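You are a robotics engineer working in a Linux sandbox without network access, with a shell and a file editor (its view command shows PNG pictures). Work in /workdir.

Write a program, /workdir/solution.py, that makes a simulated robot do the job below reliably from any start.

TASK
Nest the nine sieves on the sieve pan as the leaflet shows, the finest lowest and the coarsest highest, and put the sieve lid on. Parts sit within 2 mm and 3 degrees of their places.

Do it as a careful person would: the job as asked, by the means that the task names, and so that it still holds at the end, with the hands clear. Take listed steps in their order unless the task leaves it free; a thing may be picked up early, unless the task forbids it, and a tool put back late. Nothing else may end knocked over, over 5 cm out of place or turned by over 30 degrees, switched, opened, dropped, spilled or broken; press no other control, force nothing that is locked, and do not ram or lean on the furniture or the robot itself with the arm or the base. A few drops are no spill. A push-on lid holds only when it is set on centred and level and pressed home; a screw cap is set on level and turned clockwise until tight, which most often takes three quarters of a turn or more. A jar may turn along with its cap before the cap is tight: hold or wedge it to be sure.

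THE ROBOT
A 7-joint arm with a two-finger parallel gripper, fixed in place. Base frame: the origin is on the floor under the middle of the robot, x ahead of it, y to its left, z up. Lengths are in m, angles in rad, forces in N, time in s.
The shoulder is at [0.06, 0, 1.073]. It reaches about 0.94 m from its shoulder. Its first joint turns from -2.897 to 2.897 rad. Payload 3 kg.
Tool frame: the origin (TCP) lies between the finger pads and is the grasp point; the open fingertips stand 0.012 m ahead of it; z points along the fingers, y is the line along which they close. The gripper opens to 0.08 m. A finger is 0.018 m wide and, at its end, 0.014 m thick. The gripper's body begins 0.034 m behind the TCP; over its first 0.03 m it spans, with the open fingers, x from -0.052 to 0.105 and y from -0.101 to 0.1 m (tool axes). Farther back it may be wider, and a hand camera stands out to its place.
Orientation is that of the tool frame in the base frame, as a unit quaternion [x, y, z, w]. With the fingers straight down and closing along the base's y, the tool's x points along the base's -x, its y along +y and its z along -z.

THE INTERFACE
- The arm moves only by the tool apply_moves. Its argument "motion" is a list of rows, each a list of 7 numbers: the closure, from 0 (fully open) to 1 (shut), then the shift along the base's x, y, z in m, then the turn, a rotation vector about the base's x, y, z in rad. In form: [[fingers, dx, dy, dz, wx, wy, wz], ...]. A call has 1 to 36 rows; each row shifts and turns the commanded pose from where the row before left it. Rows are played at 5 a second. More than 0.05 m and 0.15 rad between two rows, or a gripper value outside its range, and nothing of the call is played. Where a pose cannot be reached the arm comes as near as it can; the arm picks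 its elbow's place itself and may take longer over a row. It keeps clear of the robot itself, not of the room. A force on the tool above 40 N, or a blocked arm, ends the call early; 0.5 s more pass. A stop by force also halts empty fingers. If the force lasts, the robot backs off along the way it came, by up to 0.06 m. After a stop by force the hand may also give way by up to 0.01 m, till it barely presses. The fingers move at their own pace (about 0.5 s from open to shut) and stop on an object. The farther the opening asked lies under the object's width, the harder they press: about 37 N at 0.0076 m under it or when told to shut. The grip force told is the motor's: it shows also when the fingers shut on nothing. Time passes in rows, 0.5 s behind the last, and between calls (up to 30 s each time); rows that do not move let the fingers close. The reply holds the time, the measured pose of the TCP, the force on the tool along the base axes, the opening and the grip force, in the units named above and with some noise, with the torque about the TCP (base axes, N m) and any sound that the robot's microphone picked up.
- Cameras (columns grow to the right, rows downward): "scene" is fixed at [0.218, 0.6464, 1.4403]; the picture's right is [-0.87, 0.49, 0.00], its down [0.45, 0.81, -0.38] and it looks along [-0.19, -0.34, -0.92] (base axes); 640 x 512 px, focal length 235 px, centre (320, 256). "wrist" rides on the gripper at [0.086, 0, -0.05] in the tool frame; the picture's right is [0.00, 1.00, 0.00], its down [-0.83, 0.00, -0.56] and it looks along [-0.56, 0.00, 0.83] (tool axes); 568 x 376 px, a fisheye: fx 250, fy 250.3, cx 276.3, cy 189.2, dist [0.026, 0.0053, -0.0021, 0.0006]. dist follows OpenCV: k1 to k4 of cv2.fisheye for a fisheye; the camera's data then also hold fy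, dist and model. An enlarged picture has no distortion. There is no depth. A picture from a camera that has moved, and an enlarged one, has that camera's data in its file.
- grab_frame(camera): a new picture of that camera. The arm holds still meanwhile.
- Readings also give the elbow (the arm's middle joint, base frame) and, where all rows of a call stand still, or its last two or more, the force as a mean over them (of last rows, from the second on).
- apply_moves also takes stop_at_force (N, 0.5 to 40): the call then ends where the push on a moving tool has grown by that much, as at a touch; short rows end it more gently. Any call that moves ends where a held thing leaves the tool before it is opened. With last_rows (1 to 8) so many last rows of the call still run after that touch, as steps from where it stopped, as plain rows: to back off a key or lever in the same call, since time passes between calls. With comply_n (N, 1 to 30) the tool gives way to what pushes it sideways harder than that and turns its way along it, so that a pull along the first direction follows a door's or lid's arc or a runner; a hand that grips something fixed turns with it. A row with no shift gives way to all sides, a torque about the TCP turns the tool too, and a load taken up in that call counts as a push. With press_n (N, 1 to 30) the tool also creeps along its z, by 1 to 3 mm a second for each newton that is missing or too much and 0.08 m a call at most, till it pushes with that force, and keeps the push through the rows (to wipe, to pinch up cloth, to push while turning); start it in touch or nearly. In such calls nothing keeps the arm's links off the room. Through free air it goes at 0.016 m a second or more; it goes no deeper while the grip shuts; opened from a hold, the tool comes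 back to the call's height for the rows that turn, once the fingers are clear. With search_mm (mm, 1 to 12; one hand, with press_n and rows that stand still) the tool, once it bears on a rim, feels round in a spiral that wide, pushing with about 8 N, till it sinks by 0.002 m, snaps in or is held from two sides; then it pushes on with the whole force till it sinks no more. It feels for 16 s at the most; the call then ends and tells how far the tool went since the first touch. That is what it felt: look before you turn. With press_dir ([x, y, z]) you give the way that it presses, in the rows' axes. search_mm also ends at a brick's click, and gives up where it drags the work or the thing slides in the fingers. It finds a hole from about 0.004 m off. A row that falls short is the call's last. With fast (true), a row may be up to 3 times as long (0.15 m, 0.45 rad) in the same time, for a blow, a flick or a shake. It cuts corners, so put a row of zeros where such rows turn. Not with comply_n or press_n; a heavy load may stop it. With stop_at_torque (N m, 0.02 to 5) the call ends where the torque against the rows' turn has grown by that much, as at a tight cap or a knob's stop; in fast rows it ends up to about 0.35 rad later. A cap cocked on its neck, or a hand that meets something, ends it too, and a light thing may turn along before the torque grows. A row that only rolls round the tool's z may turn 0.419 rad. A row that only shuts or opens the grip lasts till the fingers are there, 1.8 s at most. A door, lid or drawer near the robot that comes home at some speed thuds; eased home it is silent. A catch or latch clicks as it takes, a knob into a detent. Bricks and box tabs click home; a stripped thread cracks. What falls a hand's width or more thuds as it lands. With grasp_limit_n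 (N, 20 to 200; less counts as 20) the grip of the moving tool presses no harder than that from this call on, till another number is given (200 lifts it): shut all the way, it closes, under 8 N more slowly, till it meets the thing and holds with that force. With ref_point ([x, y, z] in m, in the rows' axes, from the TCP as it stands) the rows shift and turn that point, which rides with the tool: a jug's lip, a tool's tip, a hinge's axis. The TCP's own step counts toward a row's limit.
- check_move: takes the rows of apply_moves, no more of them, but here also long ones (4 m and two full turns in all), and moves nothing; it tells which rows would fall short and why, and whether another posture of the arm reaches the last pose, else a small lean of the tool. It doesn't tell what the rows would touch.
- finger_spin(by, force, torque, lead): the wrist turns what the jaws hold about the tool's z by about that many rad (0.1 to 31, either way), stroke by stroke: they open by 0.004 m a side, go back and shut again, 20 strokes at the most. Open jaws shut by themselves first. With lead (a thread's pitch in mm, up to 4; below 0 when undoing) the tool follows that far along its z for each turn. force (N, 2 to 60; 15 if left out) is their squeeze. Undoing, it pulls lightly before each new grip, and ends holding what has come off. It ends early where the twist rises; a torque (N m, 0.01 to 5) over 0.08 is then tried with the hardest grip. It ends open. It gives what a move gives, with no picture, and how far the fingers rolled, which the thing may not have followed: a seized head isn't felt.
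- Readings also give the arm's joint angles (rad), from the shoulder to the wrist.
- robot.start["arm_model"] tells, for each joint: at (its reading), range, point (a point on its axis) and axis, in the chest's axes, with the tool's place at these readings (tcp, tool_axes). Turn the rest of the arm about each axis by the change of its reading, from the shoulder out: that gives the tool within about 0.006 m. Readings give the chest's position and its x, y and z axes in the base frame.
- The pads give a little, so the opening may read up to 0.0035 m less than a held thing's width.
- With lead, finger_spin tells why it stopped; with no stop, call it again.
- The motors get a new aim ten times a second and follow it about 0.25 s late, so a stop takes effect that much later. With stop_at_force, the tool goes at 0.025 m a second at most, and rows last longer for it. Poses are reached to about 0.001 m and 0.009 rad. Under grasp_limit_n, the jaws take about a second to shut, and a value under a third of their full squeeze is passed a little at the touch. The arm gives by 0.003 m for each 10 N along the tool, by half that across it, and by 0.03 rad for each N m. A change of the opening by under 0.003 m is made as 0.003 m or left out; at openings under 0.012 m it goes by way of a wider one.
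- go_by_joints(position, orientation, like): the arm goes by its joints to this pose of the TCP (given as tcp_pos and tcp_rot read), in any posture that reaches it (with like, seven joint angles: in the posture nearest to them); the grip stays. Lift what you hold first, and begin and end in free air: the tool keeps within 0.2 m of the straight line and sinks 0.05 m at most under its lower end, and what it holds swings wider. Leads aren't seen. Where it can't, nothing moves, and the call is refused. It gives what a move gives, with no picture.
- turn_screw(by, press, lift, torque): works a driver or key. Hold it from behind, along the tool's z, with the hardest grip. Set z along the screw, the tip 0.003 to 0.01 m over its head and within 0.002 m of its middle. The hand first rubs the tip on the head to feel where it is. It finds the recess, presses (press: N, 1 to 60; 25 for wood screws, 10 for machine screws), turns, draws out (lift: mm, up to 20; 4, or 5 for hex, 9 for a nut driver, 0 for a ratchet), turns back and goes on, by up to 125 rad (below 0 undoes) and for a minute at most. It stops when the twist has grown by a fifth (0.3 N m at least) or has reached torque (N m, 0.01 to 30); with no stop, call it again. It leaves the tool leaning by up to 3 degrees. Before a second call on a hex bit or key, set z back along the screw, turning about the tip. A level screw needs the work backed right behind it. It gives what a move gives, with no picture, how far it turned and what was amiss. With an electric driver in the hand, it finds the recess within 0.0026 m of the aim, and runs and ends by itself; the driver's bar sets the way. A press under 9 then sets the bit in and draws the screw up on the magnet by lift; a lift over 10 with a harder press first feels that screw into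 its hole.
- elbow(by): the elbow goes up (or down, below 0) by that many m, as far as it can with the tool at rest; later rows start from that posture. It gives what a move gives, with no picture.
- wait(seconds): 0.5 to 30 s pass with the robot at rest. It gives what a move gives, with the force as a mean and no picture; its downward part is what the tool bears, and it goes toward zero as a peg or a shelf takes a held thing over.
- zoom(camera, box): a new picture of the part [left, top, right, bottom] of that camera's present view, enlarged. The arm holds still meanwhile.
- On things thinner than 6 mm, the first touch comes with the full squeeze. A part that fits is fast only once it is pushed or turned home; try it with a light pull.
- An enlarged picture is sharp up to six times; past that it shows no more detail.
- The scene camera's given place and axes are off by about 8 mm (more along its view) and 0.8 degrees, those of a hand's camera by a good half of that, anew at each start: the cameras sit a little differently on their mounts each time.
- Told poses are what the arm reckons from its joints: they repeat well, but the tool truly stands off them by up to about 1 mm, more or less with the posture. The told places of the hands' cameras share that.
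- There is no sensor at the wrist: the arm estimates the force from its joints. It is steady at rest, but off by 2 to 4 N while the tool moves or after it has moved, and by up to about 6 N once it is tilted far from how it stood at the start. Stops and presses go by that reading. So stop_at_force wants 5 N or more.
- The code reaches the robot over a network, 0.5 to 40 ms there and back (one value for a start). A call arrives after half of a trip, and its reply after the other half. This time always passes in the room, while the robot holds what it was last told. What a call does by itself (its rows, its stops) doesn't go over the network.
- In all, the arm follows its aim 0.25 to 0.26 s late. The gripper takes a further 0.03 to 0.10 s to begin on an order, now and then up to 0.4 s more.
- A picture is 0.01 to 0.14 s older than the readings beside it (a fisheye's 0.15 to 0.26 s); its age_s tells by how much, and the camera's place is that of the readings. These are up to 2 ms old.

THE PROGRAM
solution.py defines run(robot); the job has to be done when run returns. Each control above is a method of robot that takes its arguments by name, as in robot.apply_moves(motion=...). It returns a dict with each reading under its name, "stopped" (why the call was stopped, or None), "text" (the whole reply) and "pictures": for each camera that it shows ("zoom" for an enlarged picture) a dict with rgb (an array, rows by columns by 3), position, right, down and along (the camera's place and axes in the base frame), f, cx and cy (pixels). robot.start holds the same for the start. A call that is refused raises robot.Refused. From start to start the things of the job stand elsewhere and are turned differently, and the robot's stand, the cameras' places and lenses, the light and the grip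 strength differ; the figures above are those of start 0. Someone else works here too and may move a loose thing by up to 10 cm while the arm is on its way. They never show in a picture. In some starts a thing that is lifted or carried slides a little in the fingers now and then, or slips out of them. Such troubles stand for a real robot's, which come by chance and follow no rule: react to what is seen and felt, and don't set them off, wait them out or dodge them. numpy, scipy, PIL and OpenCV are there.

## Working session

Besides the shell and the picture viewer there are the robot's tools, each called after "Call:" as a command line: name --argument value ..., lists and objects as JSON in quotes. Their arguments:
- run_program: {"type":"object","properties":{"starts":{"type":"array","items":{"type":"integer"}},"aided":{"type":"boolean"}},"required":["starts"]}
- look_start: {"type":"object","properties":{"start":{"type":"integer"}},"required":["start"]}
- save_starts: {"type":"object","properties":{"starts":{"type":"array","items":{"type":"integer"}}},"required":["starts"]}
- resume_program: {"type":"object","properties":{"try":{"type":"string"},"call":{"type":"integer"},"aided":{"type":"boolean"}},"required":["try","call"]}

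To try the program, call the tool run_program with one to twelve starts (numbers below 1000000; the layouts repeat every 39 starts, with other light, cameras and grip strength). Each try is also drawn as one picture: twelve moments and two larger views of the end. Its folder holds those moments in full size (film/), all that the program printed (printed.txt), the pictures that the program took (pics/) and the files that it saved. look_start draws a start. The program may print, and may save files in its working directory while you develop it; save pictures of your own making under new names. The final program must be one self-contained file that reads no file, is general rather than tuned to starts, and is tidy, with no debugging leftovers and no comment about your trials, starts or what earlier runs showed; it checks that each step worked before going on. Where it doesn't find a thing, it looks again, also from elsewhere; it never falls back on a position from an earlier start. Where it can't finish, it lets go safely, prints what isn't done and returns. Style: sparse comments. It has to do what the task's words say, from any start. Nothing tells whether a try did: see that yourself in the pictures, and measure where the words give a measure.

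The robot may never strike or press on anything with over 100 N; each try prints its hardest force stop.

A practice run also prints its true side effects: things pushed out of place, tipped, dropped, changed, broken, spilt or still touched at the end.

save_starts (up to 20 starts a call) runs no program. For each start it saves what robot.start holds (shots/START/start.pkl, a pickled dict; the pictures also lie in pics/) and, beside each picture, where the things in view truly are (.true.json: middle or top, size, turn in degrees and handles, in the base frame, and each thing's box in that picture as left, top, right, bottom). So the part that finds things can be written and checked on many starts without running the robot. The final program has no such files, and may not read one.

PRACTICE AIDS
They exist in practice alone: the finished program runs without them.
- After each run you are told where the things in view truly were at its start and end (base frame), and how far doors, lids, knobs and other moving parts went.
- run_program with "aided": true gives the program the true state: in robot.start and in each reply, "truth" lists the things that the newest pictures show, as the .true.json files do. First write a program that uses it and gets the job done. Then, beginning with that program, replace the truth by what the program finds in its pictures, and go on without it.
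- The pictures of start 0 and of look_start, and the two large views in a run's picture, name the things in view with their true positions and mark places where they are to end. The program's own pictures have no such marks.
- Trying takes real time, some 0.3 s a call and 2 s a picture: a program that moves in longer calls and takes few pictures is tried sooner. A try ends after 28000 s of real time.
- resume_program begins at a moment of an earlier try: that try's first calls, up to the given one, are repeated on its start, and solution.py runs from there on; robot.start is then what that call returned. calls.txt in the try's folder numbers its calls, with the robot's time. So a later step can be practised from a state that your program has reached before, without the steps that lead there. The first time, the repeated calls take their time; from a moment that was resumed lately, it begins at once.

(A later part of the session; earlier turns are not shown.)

View /workdir/tmp/m1.jpg

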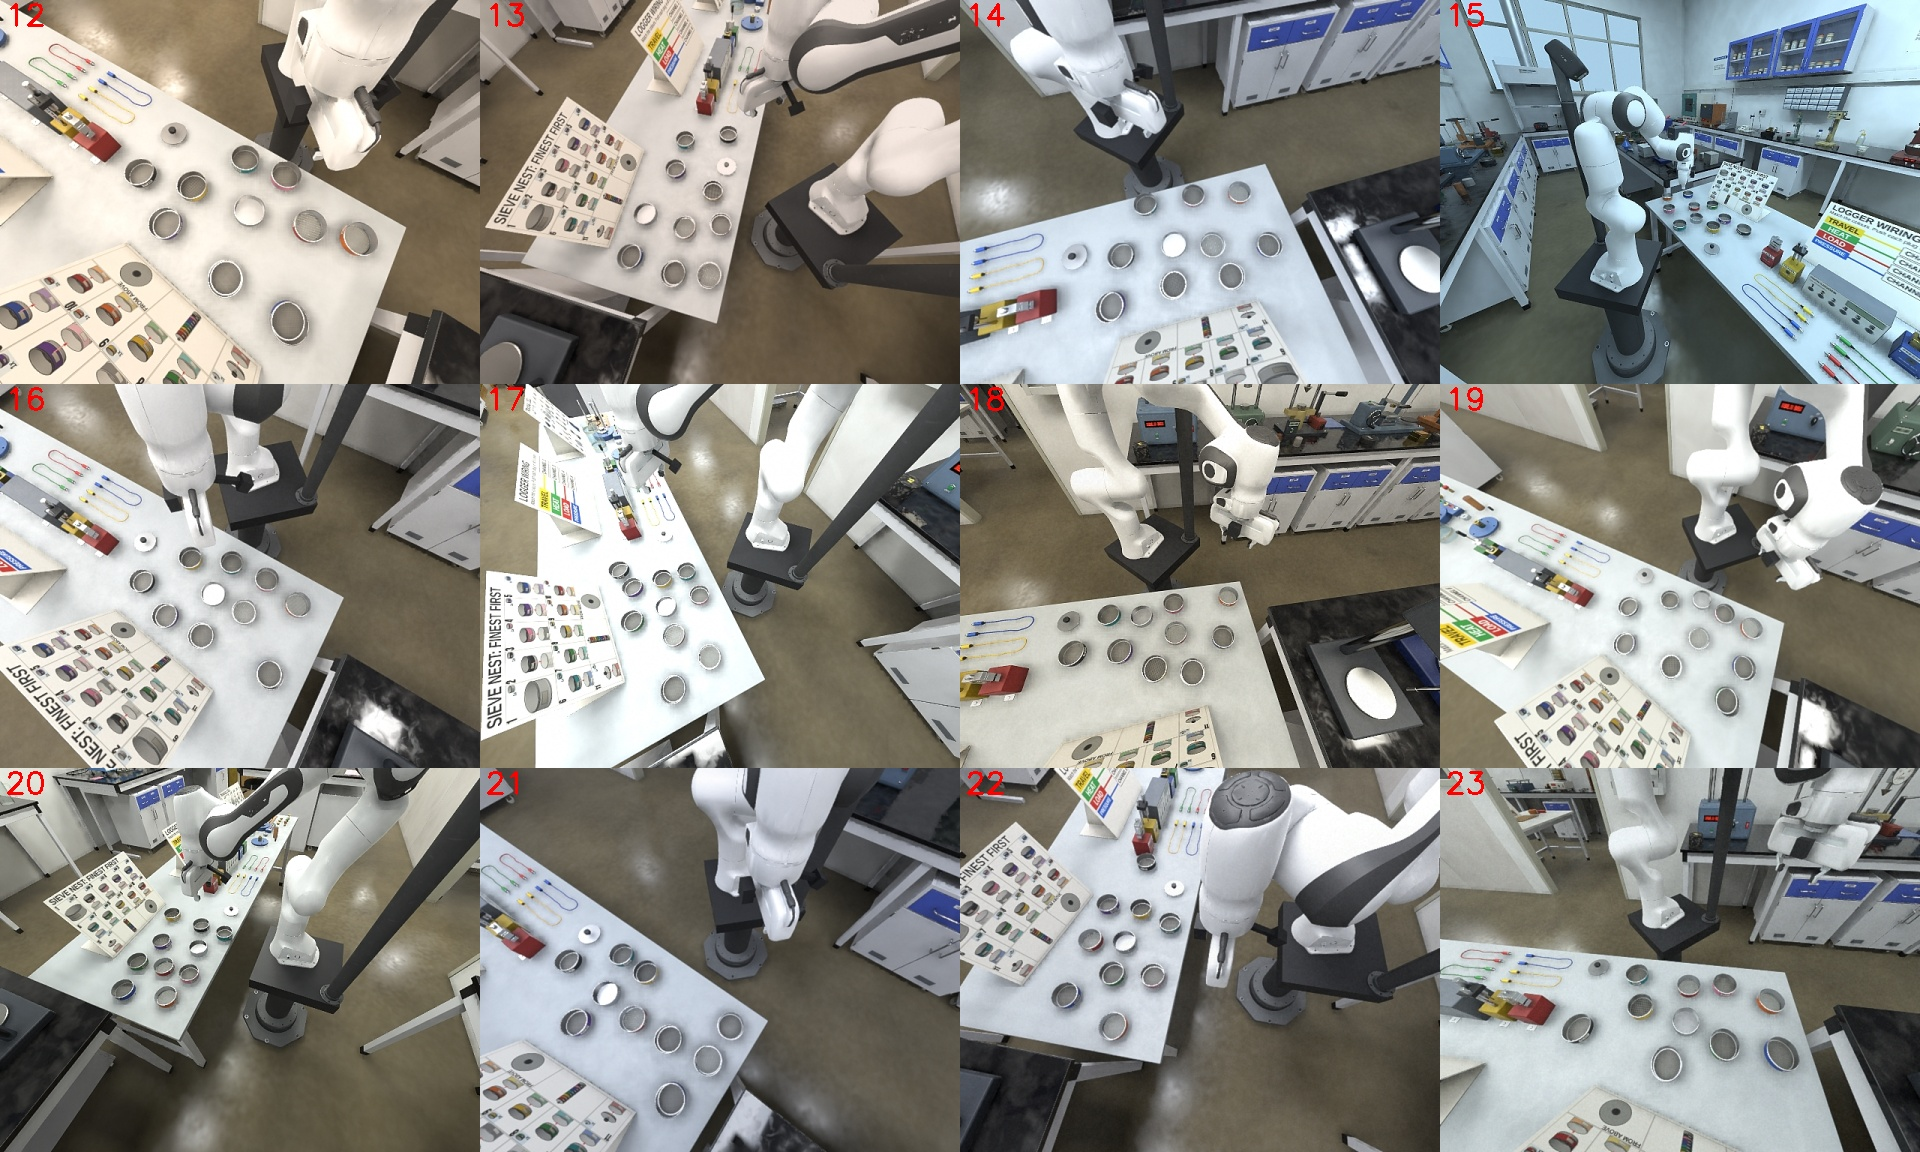

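View /workdir/tmp/m2.jpg

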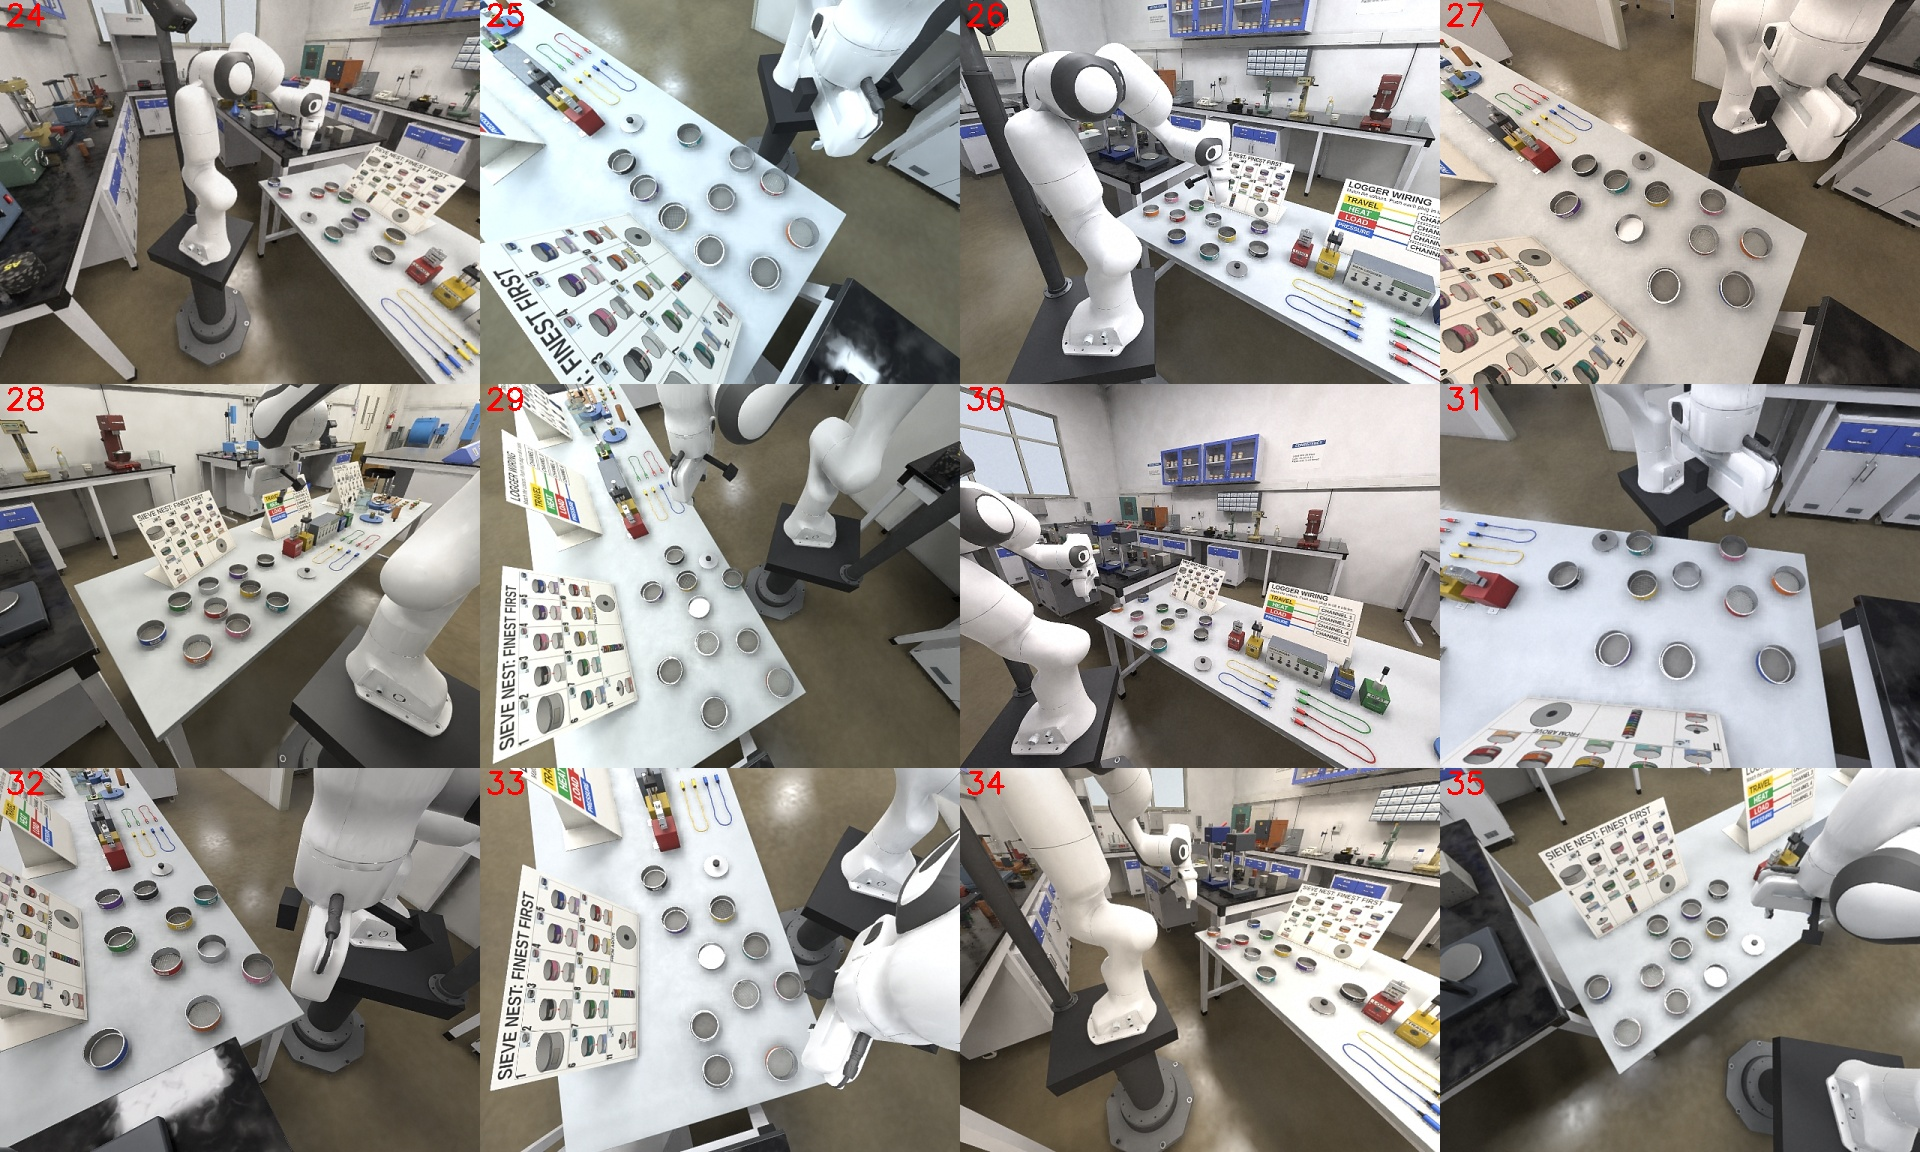

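```bash
cd /workdir; cat > solution.py <<'E'
import numpy as np
def run(robot):
    print(robot.start.get('truth'))
    r=robot.zoom(camera='scene',box=[40,240,280,512])
    print({k:v for k,v in r['pictures']['zoom'].items() if k!='rgb'}, r['pictures']['zoom']['rgb'].shape)
    print(r['text'])
    r=robot.zoom(camera='scene',box=[50,250,170,380])
    r=robot.zoom(camera='scene',box=[50,380,170,510])
    r=robot.zoom(camera='scene',box=[150,250,270,380])
    r=robot.zoom(camera='scene',box=[150,380,270,510])
    r=robot.zoom(camera='scene',box=[220,190,340,290])
    print({k:v for k,v in r['pictures']['zoom'].items() if k!='rgb'}, r['pictures']['zoom']['rgb'].shape)
    r=robot.zoom(camera='wrist',box=[220,190,340,290])
    print({k:v for k,v in r['pictures']['zoom'].items() if k!='rgb'}, r['pictures']['zoom']['rgb'].shape)
    print(r['text'])
    r=robot.apply_moves(motion=[[0,0,0,0.01,0,0,0]])
    print(r['text'],r['pictures'].keys(), r.keys())
E
```

```text
(no output)
```

Call:
run_program --starts '[3]' --aided true

```text
start 3: the program ran to its end; ended at 1 s after 8 calls; force stops 0; side effects: none; picture: runs/004_start3/film.png
truly, at the start (base frame, m): sieve pan middle [0.146, 0.593, 0.755], turned -32.0 degrees; black sieve middle [0.598, 0.266, 0.756], turned 111.0 degrees; pink sieve middle [0.211, 0.424, 0.756], turned 18.0 degrees; purple sieve middle [0.451, 0.561, 0.756], turned 37.0 degrees; blue sieve middle [0.234, 0.755, 0.756], turned -12.0 degrees; teal sieve middle [0.356, 0.261, 0.756], turned -35.0 degrees; green sieve middle [0.353, 0.63, 0.756], turned 50.0 degrees; yellow sieve middle [0.628, 0.427, 0.756], turned 145.0 degrees; orange sieve middle [0.073, 0.477, 0.756], turned 148.0 degrees; red sieve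 middle [0.329, 0.506, 0.756], turned 40.0 degrees; sieve lid middle [0.488, 0.401, 0.754], turned -56.0 degrees
truly, at the end (base frame, m): sieve pan middle [0.146, 0.593, 0.755], turned -32.0 degrees; black sieve middle [0.598, 0.266, 0.756], turned 111.0 degrees; pink sieve middle [0.211, 0.424, 0.756], turned 18.0 degrees; purple sieve middle [0.451, 0.561, 0.756], turned 37.0 degrees; blue sieve middle [0.234, 0.755, 0.756], turned -12.0 degrees; teal sieve middle [0.356, 0.261, 0.756], turned -35.0 degrees; green sieve middle [0.353, 0.63, 0.756], turned 50.0 degrees; yellow sieve middle [0.628, 0.427, 0.756], turned 145.0 degrees; orange sieve middle [0.073, 0.477, 0.756], turned 148.0 degrees; red sieve middle [0.329, 0.506, 0.756], turned 40.0 degrees; sieve lid middle [0.488, 0.401, 0.754], turned -56.0 degrees
 'centre': [0.234, 0.755, 0.756], 'size': [0.081, 0.08, 0.033], 'yaw': -12.0, 'tilt': 0, 'foot_top_z': [0.74, 0.773]}, {'name': 'teal sieve', 'centre': [0.356, 0.261, 0.756], 'size': [0.081, 0.08, 0.033], 'yaw': -35.0, 'tilt': 0, 'foot_top_z': [0.74, 0.773]}, {'name': 'green sieve', 'centre': [0.353, 0.63, 0.756], 'size': [0.081, 0.08, 0.033], 'yaw': 50.0, 'tilt': 0, 'foot_top_z': [0.74, 0.773]}, {'name': 'yellow sieve', 'centre': [0.628, 0.427, 0.756], 'size': [0.081, 0.08, 0.033], 'yaw': 145.0, 'tilt': 0, 'foot_top_z': [0.74, 0.773]}, {'name': 'orange sieve', 'centre': [0.073, 0.477, 0.756], 'size': [0.081, 0.08, 0.033], 'yaw': 148.0, 'tilt': 0, 'foot_top_z': [0.74, 0.773]}, {'name': 'red sieve', 'centre': [0.329, 0.506, 0.756], 'size': [0.081, 0.08, 0.033], 'yaw': 40.0, 'tilt': 0, 'foot_top_z': [0.74, 0.773]}, {'name': 'sieve lid', 'centre': [0.488, 0.401, 0.754], 'size': [0.081, 0.08, 0.029], 'yaw': -56.0, 'tilt': 0, 'foot_top_z': [0.74, 0.769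]}]
{'position': array([0.2206, 0.6472, 1.44  ]), 'right': array([-0.9774, -0.2114,  0.    ]), 'down': array([-0.2036,  0.941 , -0.2702]), 'along': array([ 0.0571, -0.2641, -0.9628]), 'f': 514.0, 'cx': 602.4, 'cy': 30.1, 'age_s': 0.098} (512, 640, 3)
1.88 times; it has an f, cx and cy of its own
{'position': array([0.2206, 0.6472, 1.44  ]), 'right': array([-0.9774, -0.2114,  0.    ]), 'down': array([-0.2036,  0.941 , -0.2702]), 'along': array([ 0.0571, -0.2641, -0.9628]), 'f': 1397.9, 'cx': 524.8, 'cy': 337.9, 'age_s': 0.103} (512, 640, 3)
{'position': array([-0.0536,  0.5439,  1.0451]), 'right': array([-1.e-03,  1.e+00, -7.e-04]), 'down': array([0.8266, 0.0012, 0.5628]), 'along': array([ 0.5628, -0.    , -0.8266]), 'f': 1102.8, 'cx': 265.6, 'cy': 43.2, 'age_s': 0.205} (568, 568, 3)
4.41 times; it has an f, cx and cy of its own
time_s: 1.1
tcp_pos: [0.0312, 0.544, 1.0039]
tcp_rot: [-0.001, 1.0, -0.001, 0.0]
contact_force: [0.0, 0.1, -0.2]
torque: [-0.01, -0.2, -0.02]
gripper_width: 0.08
gripper_force: 0.0
joint angles: [1.623, 0.068, 0.0, 2.168, 0.0, 0.908, 1.621]
elbow: [0.0539, 0.104, 1.3828]
joints allow a turn about the tool's z of: [0.349, -5.236]
chest position: [-0.0001, -0.0001, 1.0731]
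chest axes: [[1.0, 0.0, 0.0], [0.0, 1.0, 0.0], [0.0, 0.0, 1.0]] dict_keys([]) dict_keys(['stopped', 'text', 'time_s', 'tcp_pos', 'tcp_rot', 'contact_force', 'torque', 'gripper_width', 'gripper_force', 'joint angles', 'elbow', "joints allow a turn about the tool's z of", 'chest position', 'chest axes', 'truth', 'pictures'])
```

```bash
cd /workdir; ls runs/004_start3 runs/004_start3/pics runs/004_start3/film; cat runs/004_start3/calls.txt; head -c 600 runs/004_start3/printed.txt
```

```text
runs/004_start3:
calls.txt
film
film.png
pics
printed.txt
solution.py

runs/004_start3/film:
00_0s.png
01_0s.png
02_0s.png
03_0s.png
04_0s.png
05_0s.png
06_1s.png
07_1s.png
08_1s.png
09_1s.png
10_1s.png
11_1s.png

runs/004_start3/pics:
000_scene.json
000_scene.png
000_wrist.json
000_wrist.png
001_zoom.json
001_zoom.png
002_zoom.json
002_zoom.png
003_zoom.json
003_zoom.png
004_zoom.json
004_zoom.png
005_zoom.json
005_zoom.png
006_zoom.json
006_zoom.png
007_zoom.json
007_zoom.png
1 0.0 s zoom
2 0.1 s zoom
3 0.1 s zoom
4 0.2 s zoom
5 0.2 s zoom
6 0.3 s zoom
7 0.3 s zoom
8 1.1 s apply_moves
[{'name': 'sieve pan', 'centre': [0.146, 0.593, 0.755], 'size': [0.081, 0.08, 0.03], 'yaw': -32.0, 'tilt': 0, 'foot_top_z': [0.74, 0.77]}, {'name': 'black sieve', 'centre': [0.598, 0.266, 0.756], 'size': [0.081, 0.08, 0.033], 'yaw': 111.0, 'tilt': 0, 'foot_top_z': [0.74, 0.773]}, {'name': 'pink sieve', 'centre': [0.211, 0.424, 0.756], 'size': [0.081, 0.08, 0.033], 'yaw': 18.0, 'tilt': 0, 'foot_top_z': [0.74, 0.773]}, {'name': 'purple sieve', 'centre': [0.451, 0.561, 0.756], 'size': [0.081, 0.08, 0.033], 'yaw': 37.0, 'tilt': 0, 'foot_top_z': [0.74, 0.773]}, {'name': 'blue sieve', 'centre': [0.2
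```

View /workdir/runs/004_start3/film.png

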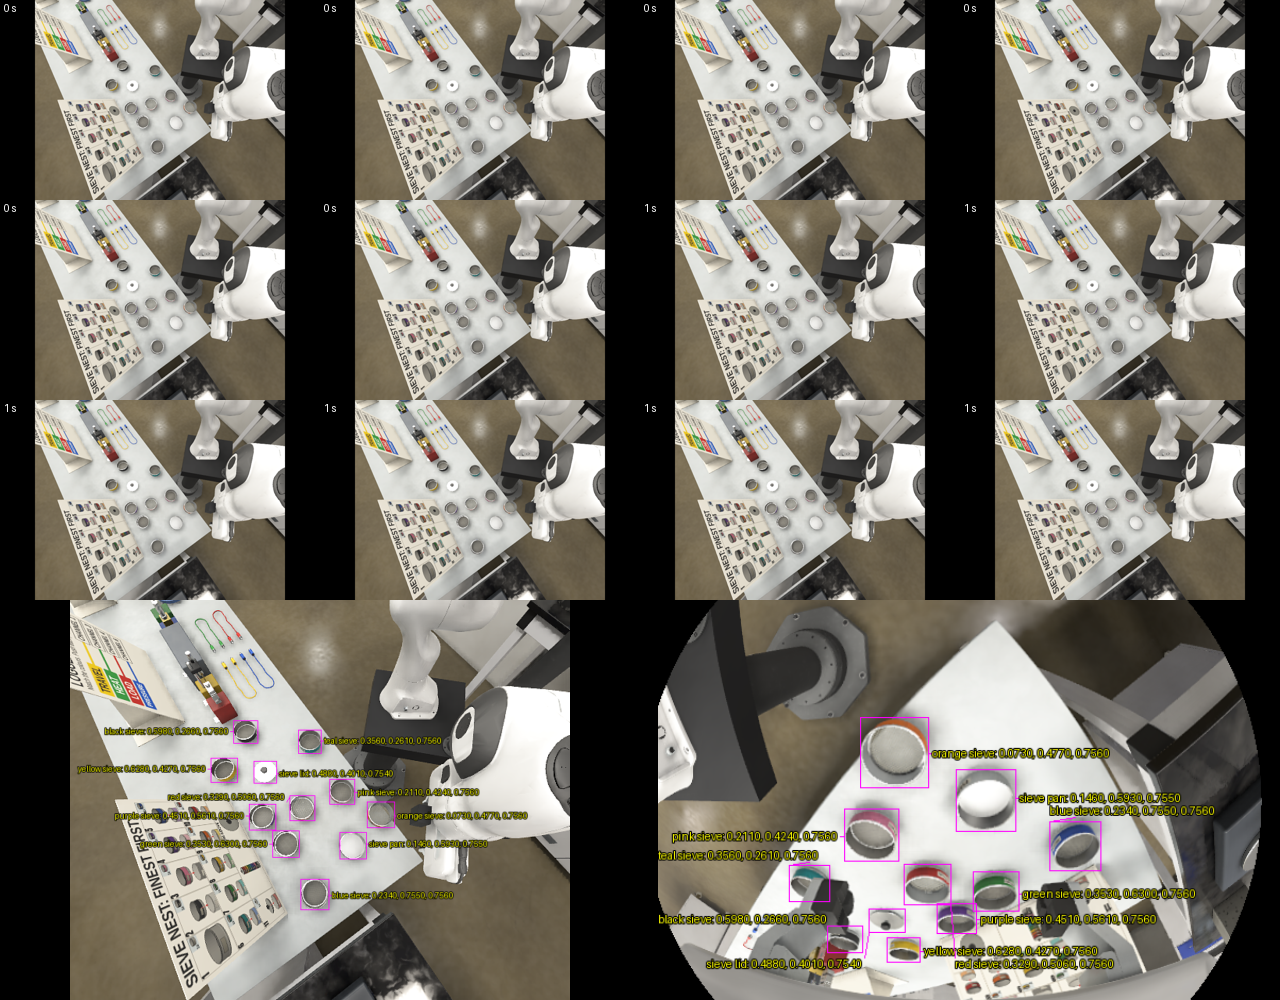

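```bash
cd /workdir; python3 -c "
import cv2,numpy as np
p='runs/004_start3/pics/'
I=[cv2.imread(p+'%03d_zoom.png'%i) for i in range(1,8)]
R=lambda a:cv2.rotate(a,cv2.ROTATE_90_CLOCKWISE)
cv2.imwrite('tmp/a.png',np.vstack([np.hstack([R(I[2]),R(I[1])]),np.hstack([R(I[4]),R(I[3])])]))
cv2.imwrite('tmp/b.png',np.hstack([cv2.resize(I[5],(710,568)),I[6]]))
"
```

```text
(no output)
```

View /workdir/tmp/a.png

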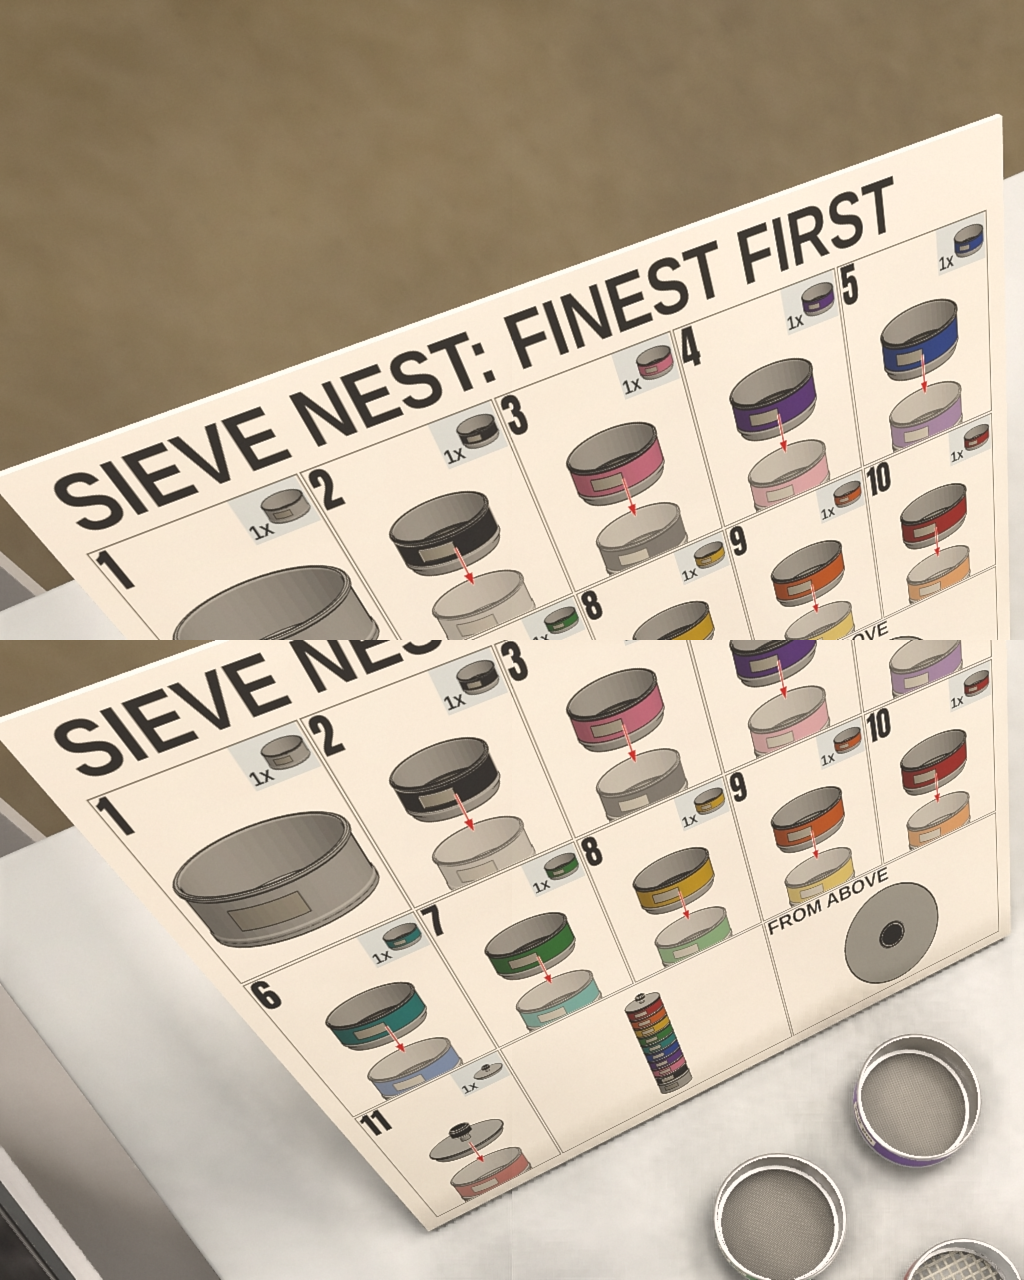

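View /workdir/tmp/b.png

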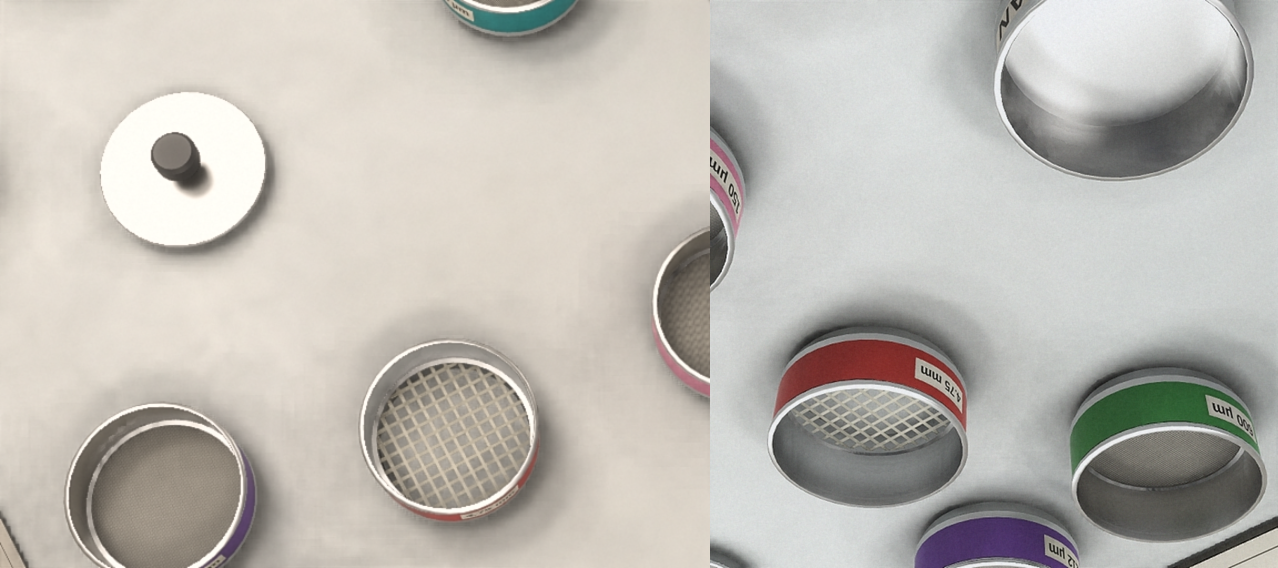

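```bash
cd /workdir; python3 - <<'E'
import pickle,numpy as np
for s in range(0,39,2):
    d=pickle.load(open(f'shots/{s}/start.pkl','rb'))
    w=d['pictures']['wrist']
    print(s,d['joint angles'],w['f'],w['fy'],w['cx'],w['cy'],w['dist'],w['rgb'].shape,w['position']-d['tcp_pos'],w['along'])
E
cat > tmp/base.py <<'E'
import numpy as np, cv2, pickle
from scipy.spatial.transform import Rotation as Rot
np.set_printoptions(precision=4,suppress=True,linewidth=160)
def down(yaw):
    return Rot.from_rotvec([0,0,yaw]).as_matrix()@np.diag([-1.,1,-1])
class A:
    def __init__(s,robot):
        s.r=robot; s.last=robot.start; s.g=0.; s.log=[]
    @property
    def p(s): return np.array(s.last['tcp_pos'])
    @property
    def R(s): return Rot.from_quat(s.last['tcp_rot']).as_matrix()
    def show(s,t=''):
        l=s.last
        print(t,'t',l['time_s'],l['tcp_pos'],l['tcp_rot'],'F',l['contact_force'],'T',l['torque'],'w',l['gripper_width'],l['gripper_force'],'q',l['joint angles'],l['stopped'])
    def move(s,p,R=None,g=None,step=0.04,rv=None,**kw):
        if g is not None: s.g=g
        d=np.array(p)-s.p
        w=np.zeros(3) if R is None else Rot.from_matrix(R@s.R.T).as_rotvec()
        if rv is not None: w=np.array(rv)
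        n=int(max(1,np.ceil(np.linalg.norm(d)/step),np.ceil(np.linalg.norm(w)/0.14)))
        rows=[[s.g,*map(float,d/n),*map(float,w/n)]]*n
        for i in range(0,n,36):
            s.last=s.r.apply_moves(motion=rows[i:i+36],**kw)
        return s.last
    def grip(s,g,**kw):
        s.g=g; s.last=s.r.apply_moves(motion=[[g,0,0,0,0,0,0]]*3,**kw)
    def pic(s,tag,cam='wrist',box=None):
        r=s.r.grab_frame(camera=cam) if box is None else s.r.zoom(camera=cam,box=box)
        p=list(r['pictures'].values())[0]
        s.log.append(dict(tag=tag,pic=p,p=s.p,R=s.R,truth=r.get('truth'),keys=list(r.keys())))
        return p
    def save(s): pickle.dump(s.log,open('log.pkl','wb'))
E
cat tmp/base.py > solution.py; cat >> solution.py <<'E'
def run(robot):
    a=A(robot)
    T={t['name']:t for t in robot.start['truth']}
    c=np.array(T['red sieve']['centre']); pan=np.array(T['sieve pan']['centre'])
    a.show('start')
    for yaw in (0.8,0.8+1.57):
        R=down(yaw)
        a.move([c[0],c[1],0.95],R); a.show('over')
        a.pic('over')
        a.move([c[0],c[1],0.83],R); a.show('over')
        a.pic('near'); a.pic('nearz',box=[176,110,376,310])
    R=down(0.8)
    a.move([c[0],c[1],0.83],R)
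    g=c+R[:,1]*0.039
    a.move([g[0],g[1],0.80],R,g=0.6); a.show('pre')
    a.pic('pre')
    a.move([g[0],g[1],0.767],R,step=0.01); a.show('down')
    a.pic('down')
    a.grip(1.0); a.show('grip'); print(a.last['text'])
    a.pic('grip')
    a.move([g[0],g[1],0.83],R,step=0.01); a.show('lift')
    a.pic('held'); a.pic('heldz',box=[40,80,360,376]);a.pic('heldz',box=[220,80,540,376])
    r=robot.wait(seconds=2); print(r['text'])
    g=pan+R[:,1]*0.039
    a.move([g[0],g[1],0.83],R); a.show('abovepan')
    a.move([g[0],g[1],0.803],R); a.show('abovepan')
    a.pic('hover');a.pic('hoverz',box=[40,80,360,376]);a.pic('hoverz',box=[220,80,540,376])
    a.move([g[0],g[1],0.785],R,step=0.002,stop_at_force=6); a.show('touch'); print(a.last['text'])
    p=a.pic('touch'); print([t for t in a.log[-1]['truth'] if t['name'] in('red sieve','sieve pan')])
    a.grip(0.6); a.show('open')
    a.move(a.p+[0,0,0.05],R); a.show('up')
    a.pic('after'); print([t for t in a.log[-1]['truth'] if t['name'] in('red sieve','sieve pan')])
    print(a.log[-1]['keys'])
    c=np.array(T['sieve lid']['centre'])
    a.move([c[0],c[1],0.86],R); a.show('lid')
    a.pic('lid');a.pic('lidz',box=[176,110,376,310])
    a.save()
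E
```

```text
0 [0.824, -0.384, 0.763, 2.316, 0.29, 1.126, 1.419] 250.0 250.3 276.3 189.2 [ 0.026   0.0053 -0.0021  0.0006] (376, 568, 3) [-8.8e-02  1.0e-04  5.1e-02] [ 5.622e-01  3.000e-04 -8.270e-01]
2 [0.817, -0.298, 0.003, 2.436, 0.002, 1.002, 0.819] 250.0 250.3 276.3 189.2 [ 0.026   0.0053 -0.0021  0.0006] (376, 568, 3) [-0.0878 -0.0009  0.0511] [ 0.5627 -0.0011 -0.8267]
4 [0.407, -0.328, 0.012, 2.4, 0.005, 1.068, 0.415] 250.0 250.3 276.3 189.2 [ 0.026   0.0053 -0.0021  0.0006] (376, 568, 3) [-0.0849  0.0003  0.0508] [ 5.624e-01  6.000e-04 -8.268e-01]
6 [1.094, -0.478, 0.656, 2.524, 0.333, 1.033, 1.517] 250.0 250.3 276.3 189.2 [ 0.026   0.0053 -0.0021  0.0006] (376, 568, 3) [-0.0866  0.0013  0.0509] [ 5.612e-01  7.000e-04 -8.277e-01]
8 [0.909, -0.393, 0.805, 2.546, 0.356, 0.908, 1.449] 250.0 250.3 276.3 189.2 [ 0.026   0.0053 -0.0021  0.0006] (376, 568, 3) [-0.0879 -0.0006  0.0508] [ 5.621e-01 -8.000e-04 -8.271e-01]
10 [0.859, -0.166, 0.031, 2.32, 0.003, 0.986, 0.88] 250.0 250.3 276.3 189.2 [ 0.026   0.0053 -0.0021  0.0006] (376, 568, 3) [-0.0852  0.0005  0.0507] [ 0.5654  0.0053 -0.8248]
12 [1.182, -0.08, 0.003, 2.41, 0.0, 0.812, 1.185] 250.0 250.3 276.3 189.2 [ 0.026   0.0053 -0.0021  0.0006] (376, 568, 3) [-0.0856 -0.0015  0.0512] [ 5.624e-01 -1.000e-04 -8.269e-01]
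14 [1.162, -0.548, 0.017, 2.583, 0.009, 1.107, 1.171] 250.0 250.3 276.3 189.2 [ 0.026   0.0053 -0.0021  0.0006] (376, 568, 3) [-0.0856  0.0019  0.0511] [ 0.5633 -0.0009 -0.8262]
16 [1.098, -0.377, 0.01, 2.498, 0.005, 1.021, 1.107] 250.0 250.3 276.3 189.2 [ 0.026   0.0053 -0.0021  0.0006] (376, 568, 3) [-0.0863 -0.0016  0.051 ] [ 0.5593 -0.0018 -0.829 ]
18 [0.735, -0.202, 1.026, 2.344, 0.22, 0.916, 1.614] 250.0 250.3 276.3 189.2 [ 0.026   0.0053 -0.0021  0.0006] (376, 568, 3) [-0.0869  0.0019  0.0511] [ 0.5615 -0.0012 -0.8275]
20 [0.319, -0.581, -0.065, 2.752, -0.042, 0.97, 0.291] 250.0 250.3 276.3 189.2 [ 0.026   0.0053 -0.0021  0.0006] (376, 568, 3) [-0.0858  0.0016  0.0509] [ 5.629e-01  8.000e-04 -8.265e-01]
22 [0.705, -0.314, 0.005, 2.47, 0.002, 0.984, 0.705] 250.0 250.3 276.3 189.2 [ 0.026   0.0053 -0.0021  0.0006] (376, 568, 3) [-0.0864  0.0011  0.0508] [ 0.5644  0.002  -0.8255]
24 [1.045, -0.058, 0.002, 2.14, 0.0, 1.059, 1.047] 250.0 250.3 276.3 189.2 [ 0.026   0.0053 -0.0021  0.0006] (376, 568, 3) [-0.0845 -0.0007  0.0512] [ 5.633e-01  6.000e-04 -8.262e-01]
26 [0.648, -0.227, 0.017, 2.538, 0.005, 0.833, 0.661] 250.0 250.3 276.3 189.2 [ 0.026   0.0053 -0.0021  0.0006] (376, 568, 3) [-0.0877  0.      0.051 ] [ 5.636e-01  4.000e-04 -8.260e-01]
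28 [-0.124, -0.3, -0.026, 2.402, -0.009, 1.04, -0.147] 250.0 250.3 276.3 189.2 [ 0.026   0.0053 -0.0021  0.0006] (376, 568, 3) [-0.0877 -0.0016  0.0509] [ 5.625e-01  1.000e-04 -8.269e-01]
30 [1.173, -0.452, 0.41, 2.628, 0.216, 0.942, 1.417] 250.0 250.3 276.3 189.2 [ 0.026   0.0053 -0.0021  0.0006] (376, 568, 3) [-0.0858  0.0019  0.0509] [ 5.615e-01 -4.000e-04 -8.275e-01]
32 [1.236, -0.29, 0.002, 2.517, 0.0, 0.915, 1.236] 250.0 250.3 276.3 189.2 [ 0.026   0.0053 -0.0021  0.0006] (376, 568, 3) [-8.48e-02  1.00e-04  5.10e-02] [ 5.615e-01 -2.000e-04 -8.275e-01]
34 [0.71, -0.216, 0.014, 2.532, 0.003, 0.826, 0.721] 250.0 250.3 276.3 189.2 [ 0.026   0.0053 -0.0021  0.0006] (376, 568, 3) [-0.0879 -0.001   0.051 ] [ 5.622e-01 -3.000e-04 -8.270e-01]
36 [1.299, -0.372, 0.524, 2.538, 0.223, 0.942, 1.653] 250.0 250.3 276.3 189.2 [ 0.026   0.0053 -0.0021  0.0006] (376, 568, 3) [-0.087   0.0014  0.0506] [ 0.5646  0.0036 -0.8254]
38 [0.616, -0.124, 0.009, 2.215, 0.002, 1.051, 0.625] 250.0 250.3 276.3 189.2 [ 0.026   0.0053 -0.0021  0.0006] (376, 568, 3) [-0.0883 -0.0006  0.0512] [ 5.607e-01 -4.000e-04 -8.281e-01]
```

Call:
run_program --starts '[3]' --aided true

```text
start 3: the program ran to its end; ended at 29 s after 35 calls; force stops 0; side effects: none; picture: runs/005_start3/film.png
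truly, at the start (base frame, m): sieve pan middle [0.146, 0.593, 0.755], turned -32.0 degrees; black sieve middle [0.598, 0.266, 0.756], turned 111.0 degrees; pink sieve middle [0.211, 0.424, 0.756], turned 18.0 degrees; purple sieve middle [0.451, 0.561, 0.756], turned 37.0 degrees; blue sieve middle [0.234, 0.755, 0.756], turned -12.0 degrees; teal sieve middle [0.356, 0.261, 0.756], turned -35.0 degrees; green sieve middle [0.353, 0.63, 0.756], turned 50.0 degrees; yellow sieve middle [0.628, 0.427, 0.756], turned 145.0 degrees; orange sieve middle [0.073, 0.477, 0.756], turned 148.0 degrees; red sieve middle [0.329, 0.506, 0.756], turned 40.0 degrees; sieve lid middle [0.488, 0.401, 0.754], turned -56.0 degrees
truly, at the end (base frame, m): sieve pan middle [0.146, 0.593, 0.755], turned -32.0 degrees; black sieve middle [0.598, 0.266, 0.756], turned 111.0 degrees; pink sieve middle [0.211, 0.424, 0.756], turned 18.0 degrees; purple sieve middle [0.451, 0.561, 0.756], turned 37.0 degrees; blue sieve middle [0.234, 0.755, 0.756], turned -12.0 degrees; teal sieve middle [0.356, 0.261, 0.756], turned -35.0 degrees; green sieve middle [0.353, 0.63, 0.756], turned 50.0 degrees; yellow sieve middle [0.628, 0.427, 0.756], turned 145.0 degrees; orange sieve middle [0.073, 0.477, 0.756], turned 148.0 degrees; red sieve middle [0.146, 0.593, 0.781], turned 39.0 degrees; sieve lid middle [0.488, 0.401, 0.754], turned -56.0 degrees; sieve leaflet middle [0.514, 0.738, 0.873], turned -47.0 degrees
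.0731]
chest axes: [[1.0, 0.0, 0.0], [0.0, 1.0, 0.0], [0.0, 0.0, 1.0]]
abovepan t 21.2 [0.1189, 0.6206, 0.8296] [-0.39, 0.921, 0.002, -0.002] F [1.2, 0.4, -1.0] T [-0.04, 0.04, -0.07] w 0.003 27.8 q [1.641, 0.574, -0.169, 1.932, 0.161, 0.646, 0.569] None
abovepan t 21.9 [0.1171, 0.6208, 0.8029] [-0.391, 0.921, -0.002, 0.001] F [-0.4, 1.3, 0.2] T [-0.18, -0.15, 0.19] w 0.003 28.1 q [1.637, 0.632, -0.159, 1.916, 0.161, 0.607, 0.572] None
touch t 24.2 [0.1179, 0.6202, 0.7921] [-0.387, 0.922, -0.001, 0.0] F [-0.8, 1.3, 1.8] T [-0.29, -0.26, 0.19] w 0.003 28.5 q [1.63, 0.654, -0.154, 1.913, 0.166, 0.588, 0.576] stopped in row 8: the force on the tool changed by as much as was asked; the commanded pose now lies on the row's line, as far along as the tool got
time_s: 24.2
tcp_pos: [0.1179, 0.6202, 0.7921]
tcp_rot: [-0.387, 0.922, -0.001, 0.0]
contact_force: [-0.8, 1.3, 1.8]
torque: [-0.29, -0.26, 0.19]
gripper_width: 0.003
gripper_force: 28.5
joint angles: [1.63, 0.654, -0.154, 1.913, 0.166, 0.588, 0.576]
elbow: [0.057, 0.2571, 1.274]
joints allow a turn about the tool's z of: [1.92, -4.887]
chest position: [-0.0001, -0.0001, 1.0731]
chest axes: [[1.0, 0.0, 0.0], [0.0, 1.0, 0.0], [0.0, 0.0, 1.0]]
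stopped in row 8: the force on the tool changed by as much as was asked; the commanded pose now lies on the row's line, as far along as the tool got
[{'name': 'sieve pan', 'centre': [0.146, 0.593, 0.755], 'size': [0.081, 0.08, 0.03], 'yaw': -32.0, 'tilt': 0, 'foot_top_z': [0.74, 0.77]}, {'name': 'red sieve', 'centre': [0.146, 0.593, 0.781], 'size': [0.081, 0.08, 0.033], 'yaw': 39.0, 'tilt': 1, 'foot_top_z': [0.764, 0.798]}]
open t 25.6 [0.1179, 0.6202, 0.7921] [-0.387, 0.922, -0.001, 0.001] F [-0.9, 1.3, 1.2] T [-0.3, -0.3, 0.19] w 0.032 0.0 q [1.632, 0.654, -0.154, 1.913, 0.166, 0.588, 0.576] None
up t 26.5 [0.1176, 0.6199, 0.8412] [-0.392, 0.92, -0.002, 0.001] F [-0.2, 0.5, -0.9] T [-0.03, -0.14, 0.2] w 0.032 0.0 q [1.639, 0.55, -0.164, 1.936, 0.136, 0.668, 0.586] None
[{'name': 'sieve pan', 'centre': [0.146, 0.593, 0.755], 'size': [0.081, 0.08, 0.03], 'yaw': -32.0, 'tilt': 0, 'foot_top_z': [0.74, 0.77]}, {'name': 'red sieve', 'centre': [0.146, 0.593, 0.781], 'size': [0.081, 0.08, 0.033], 'yaw': 39.0, 'tilt': 2, 'foot_top_z': [0.763, 0.798]}]
['stopped', 'text', 'taken', 'truth', 'pictures']
lid t 29.3 [0.4889, 0.4007, 0.8604] [-0.389, 0.921, 0.002, -0.002] F [0.6, 2.0, -1.1] T [-0.23, -0.09, 0.01] w 0.032 0.0 q [1.054, 0.443, -0.304, 2.079, 0.223, 0.651, -0.202] None
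```

```bash
cd /workdir; grep -E "^(start|over|pre|down|grip|lift|contact|torque)" runs/005_start3/printed.txt; ls runs/005_start3; python3 - <<'E'
import pickle,numpy as np,cv2
L=pickle.load(open('runs/005_start3/log.pkl','rb'))
for l in L: print(l['tag'],l['pic']['rgb'].shape,l['pic']['f'],l['pic']['cx'],l['pic']['cy'],l['pic']['along'])
print([t for t in L[-1]['truth'] if 'leaf' in t['name']])
def mont(idx,name,n=3):
    ims=[]
    for i in idx:
        im=np.zeros((568,568,3),np.uint8); a=L[i]['pic']['rgb'][:,:,::-1]; im[:a.shape[0],:a.shape[1]]=a
        cv2.putText(im,L[i]['tag'],(5,25),0,1,(0,0,255),2); ims.append(im)
    while len(ims)%n: ims.append(ims[0]*0)
    cv2.imwrite(name,np.vstack([np.hstack(ims[i:i+n]) for i in range(0,len(ims),n)]))
mont(range(0,9),'tmp/a.jpg'); mont(range(9,18),'tmp/b.jpg')
E
```

```text
start t 0.0 [0.0308, 0.544, 0.9939] [-0.001, 1.0, -0.001, 0.0] F [0.0, 0.0, 0.0] T [0.0, 0.0, 0.0] w 0.08 0.0 q [1.627, 0.082, -0.002, 2.178, 0.0, 0.883, 1.621] None
over t 2.2 [0.3296, 0.5054, 0.9502] [-0.391, 0.921, 0.0, -0.001] F [-0.5, 0.1, -0.5] T [-0.05, -0.08, 0.04] w 0.08 0.1 q [1.208, 0.225, -0.131, 2.11, 0.044, 0.81, 0.248] None
over t 3.6 [0.3294, 0.5064, 0.8297] [-0.39, 0.921, 0.0, 0.0] F [-0.4, 1.0, 0.4] T [-0.03, -0.22, 0.23] w 0.08 0.0 q [1.227, 0.463, -0.141, 2.131, 0.12, 0.555, 0.199] None
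over t 6.7 [0.3287, 0.5068, 0.9502] [0.927, -0.376, -0.001, -0.001] F [0.9, 1.1, -0.8] T [-0.2, -0.08, -0.02] w 0.08 0.1 q [0.962, 0.227, 0.124, 2.11, -0.037, 0.806, -1.262] None
over t 8.0 [0.3292, 0.506, 0.8288] [0.926, -0.378, -0.001, 0.0] F [0.7, -0.4, -1.5] T [-0.03, -0.01, 0.02] w 0.08 0.0 q [1.005, 0.459, 0.073, 2.133, -0.061, 0.552, -1.243] None
pre t 12.0 [0.3016, 0.5332, 0.7996] [-0.391, 0.92, -0.001, -0.002] F [-0.1, 0.4, 0.2] T [-0.02, -0.22, 0.0] w 0.0324 0.0 q [1.358, 0.562, -0.204, 2.066, 0.215, 0.538, 0.195] None
down t 13.4 [0.3004, 0.5331, 0.7677] [-0.389, 0.921, 0.003, 0.002] F [-0.6, 0.5, 0.3] T [-0.14, -0.34, 0.09] w 0.0324 0.0 q [1.339, 0.634, -0.176, 2.054, 0.234, 0.464, 0.187] None
grip t 14.8 [0.3005, 0.5331, 0.7677] [-0.387, 0.922, 0.002, 0.002] F [-1.1, 1.5, 0.0] T [-0.24, -0.48, 0.02] w 0.003 27.9 q [1.34, 0.634, -0.178, 2.054, 0.234, 0.466, 0.192] None
contact_force: [-1.1, 1.5, 0.0]
torque: [-0.24, -0.48, 0.02]
gripper_width: 0.003
gripper_force: 27.9
lift t 16.7 [0.3013, 0.5327, 0.8297] [-0.391, 0.921, 0.0, 0.001] F [0.3, 1.6, -1.4] T [-0.03, -0.11, -0.02] w 0.003 27.7 q [1.363, 0.492, -0.213, 2.086, 0.178, 0.579, 0.222] None
contact_force: [0.2, 1.5, -1.4]
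torque: [-0.02, -0.13, -0.04]
gripper_width: 0.003
gripper_force: 28.2
contact_force: [-0.8, 1.3, 1.8]
torque: [-0.29, -0.26, 0.19]
gripper_width: 0.003
gripper_force: 28.5
calls.txt
film
film.png
log.pkl
pics
printed.txt
solution.py
over (376, 568, 3) 250.0 276.3 189.2 [ 0.3905  0.4049 -0.8269]
near (376, 568, 3) 250.0 276.3 189.2 [ 0.392   0.4039 -0.8266]
nearz (568, 568, 3) 622.9 284.8 219.7 [ 0.392   0.4039 -0.8266]
over (376, 568, 3) 250.0 276.3 189.2 [-0.4026  0.3939 -0.8263]
near (376, 568, 3) 250.0 276.3 189.2 [-0.4007  0.395  -0.8267]
nearz (568, 568, 3) 622.9 284.8 219.7 [-0.4008  0.3949 -0.8267]
pre (376, 568, 3) 250.0 276.3 189.2 [ 0.3877  0.4013 -0.8299]
down (376, 568, 3) 250.0 276.3 189.2 [ 0.3964  0.4066 -0.8232]
grip (376, 568, 3) 250.0 276.3 189.2 [ 0.3971  0.4056 -0.8233]
held (376, 568, 3) 250.0 276.3 189.2 [ 0.3932  0.404  -0.8259]
heldz (568, 568, 3) 202.0 432.9 134.7 [ 0.3932  0.404  -0.8259]
heldz (568, 568, 3) 196.1 147.4 147.4 [ 0.3932  0.404  -0.8259]
hover (376, 568, 3) 250.0 276.3 189.2 [ 0.3932  0.402  -0.8269]
hoverz (568, 568, 3) 202.0 432.9 134.7 [ 0.3932  0.4019 -0.827 ]
hoverz (568, 568, 3) 196.1 147.4 147.4 [ 0.3932  0.4019 -0.8269]
touch (376, 568, 3) 250.0 276.3 189.2 [ 0.3961  0.3987 -0.8271]
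after (376, 568, 3) 250.0 276.3 189.2 [ 0.3926  0.4028 -0.8268]
lid (376, 568, 3) 250.0 276.3 189.2 [ 0.3891  0.4056 -0.8271]
lidz (568, 568, 3) 622.9 284.8 219.7 [ 0.3898  0.4052 -0.827 ]
[{'name': 'sieve leaflet', 'centre': [0.514, 0.738, 0.873], 'size': [0.42, 0.193, 0.265], 'yaw': -47.0, 'tilt': 0, 'foot_top_z': [0.74, 1.005]}]
```

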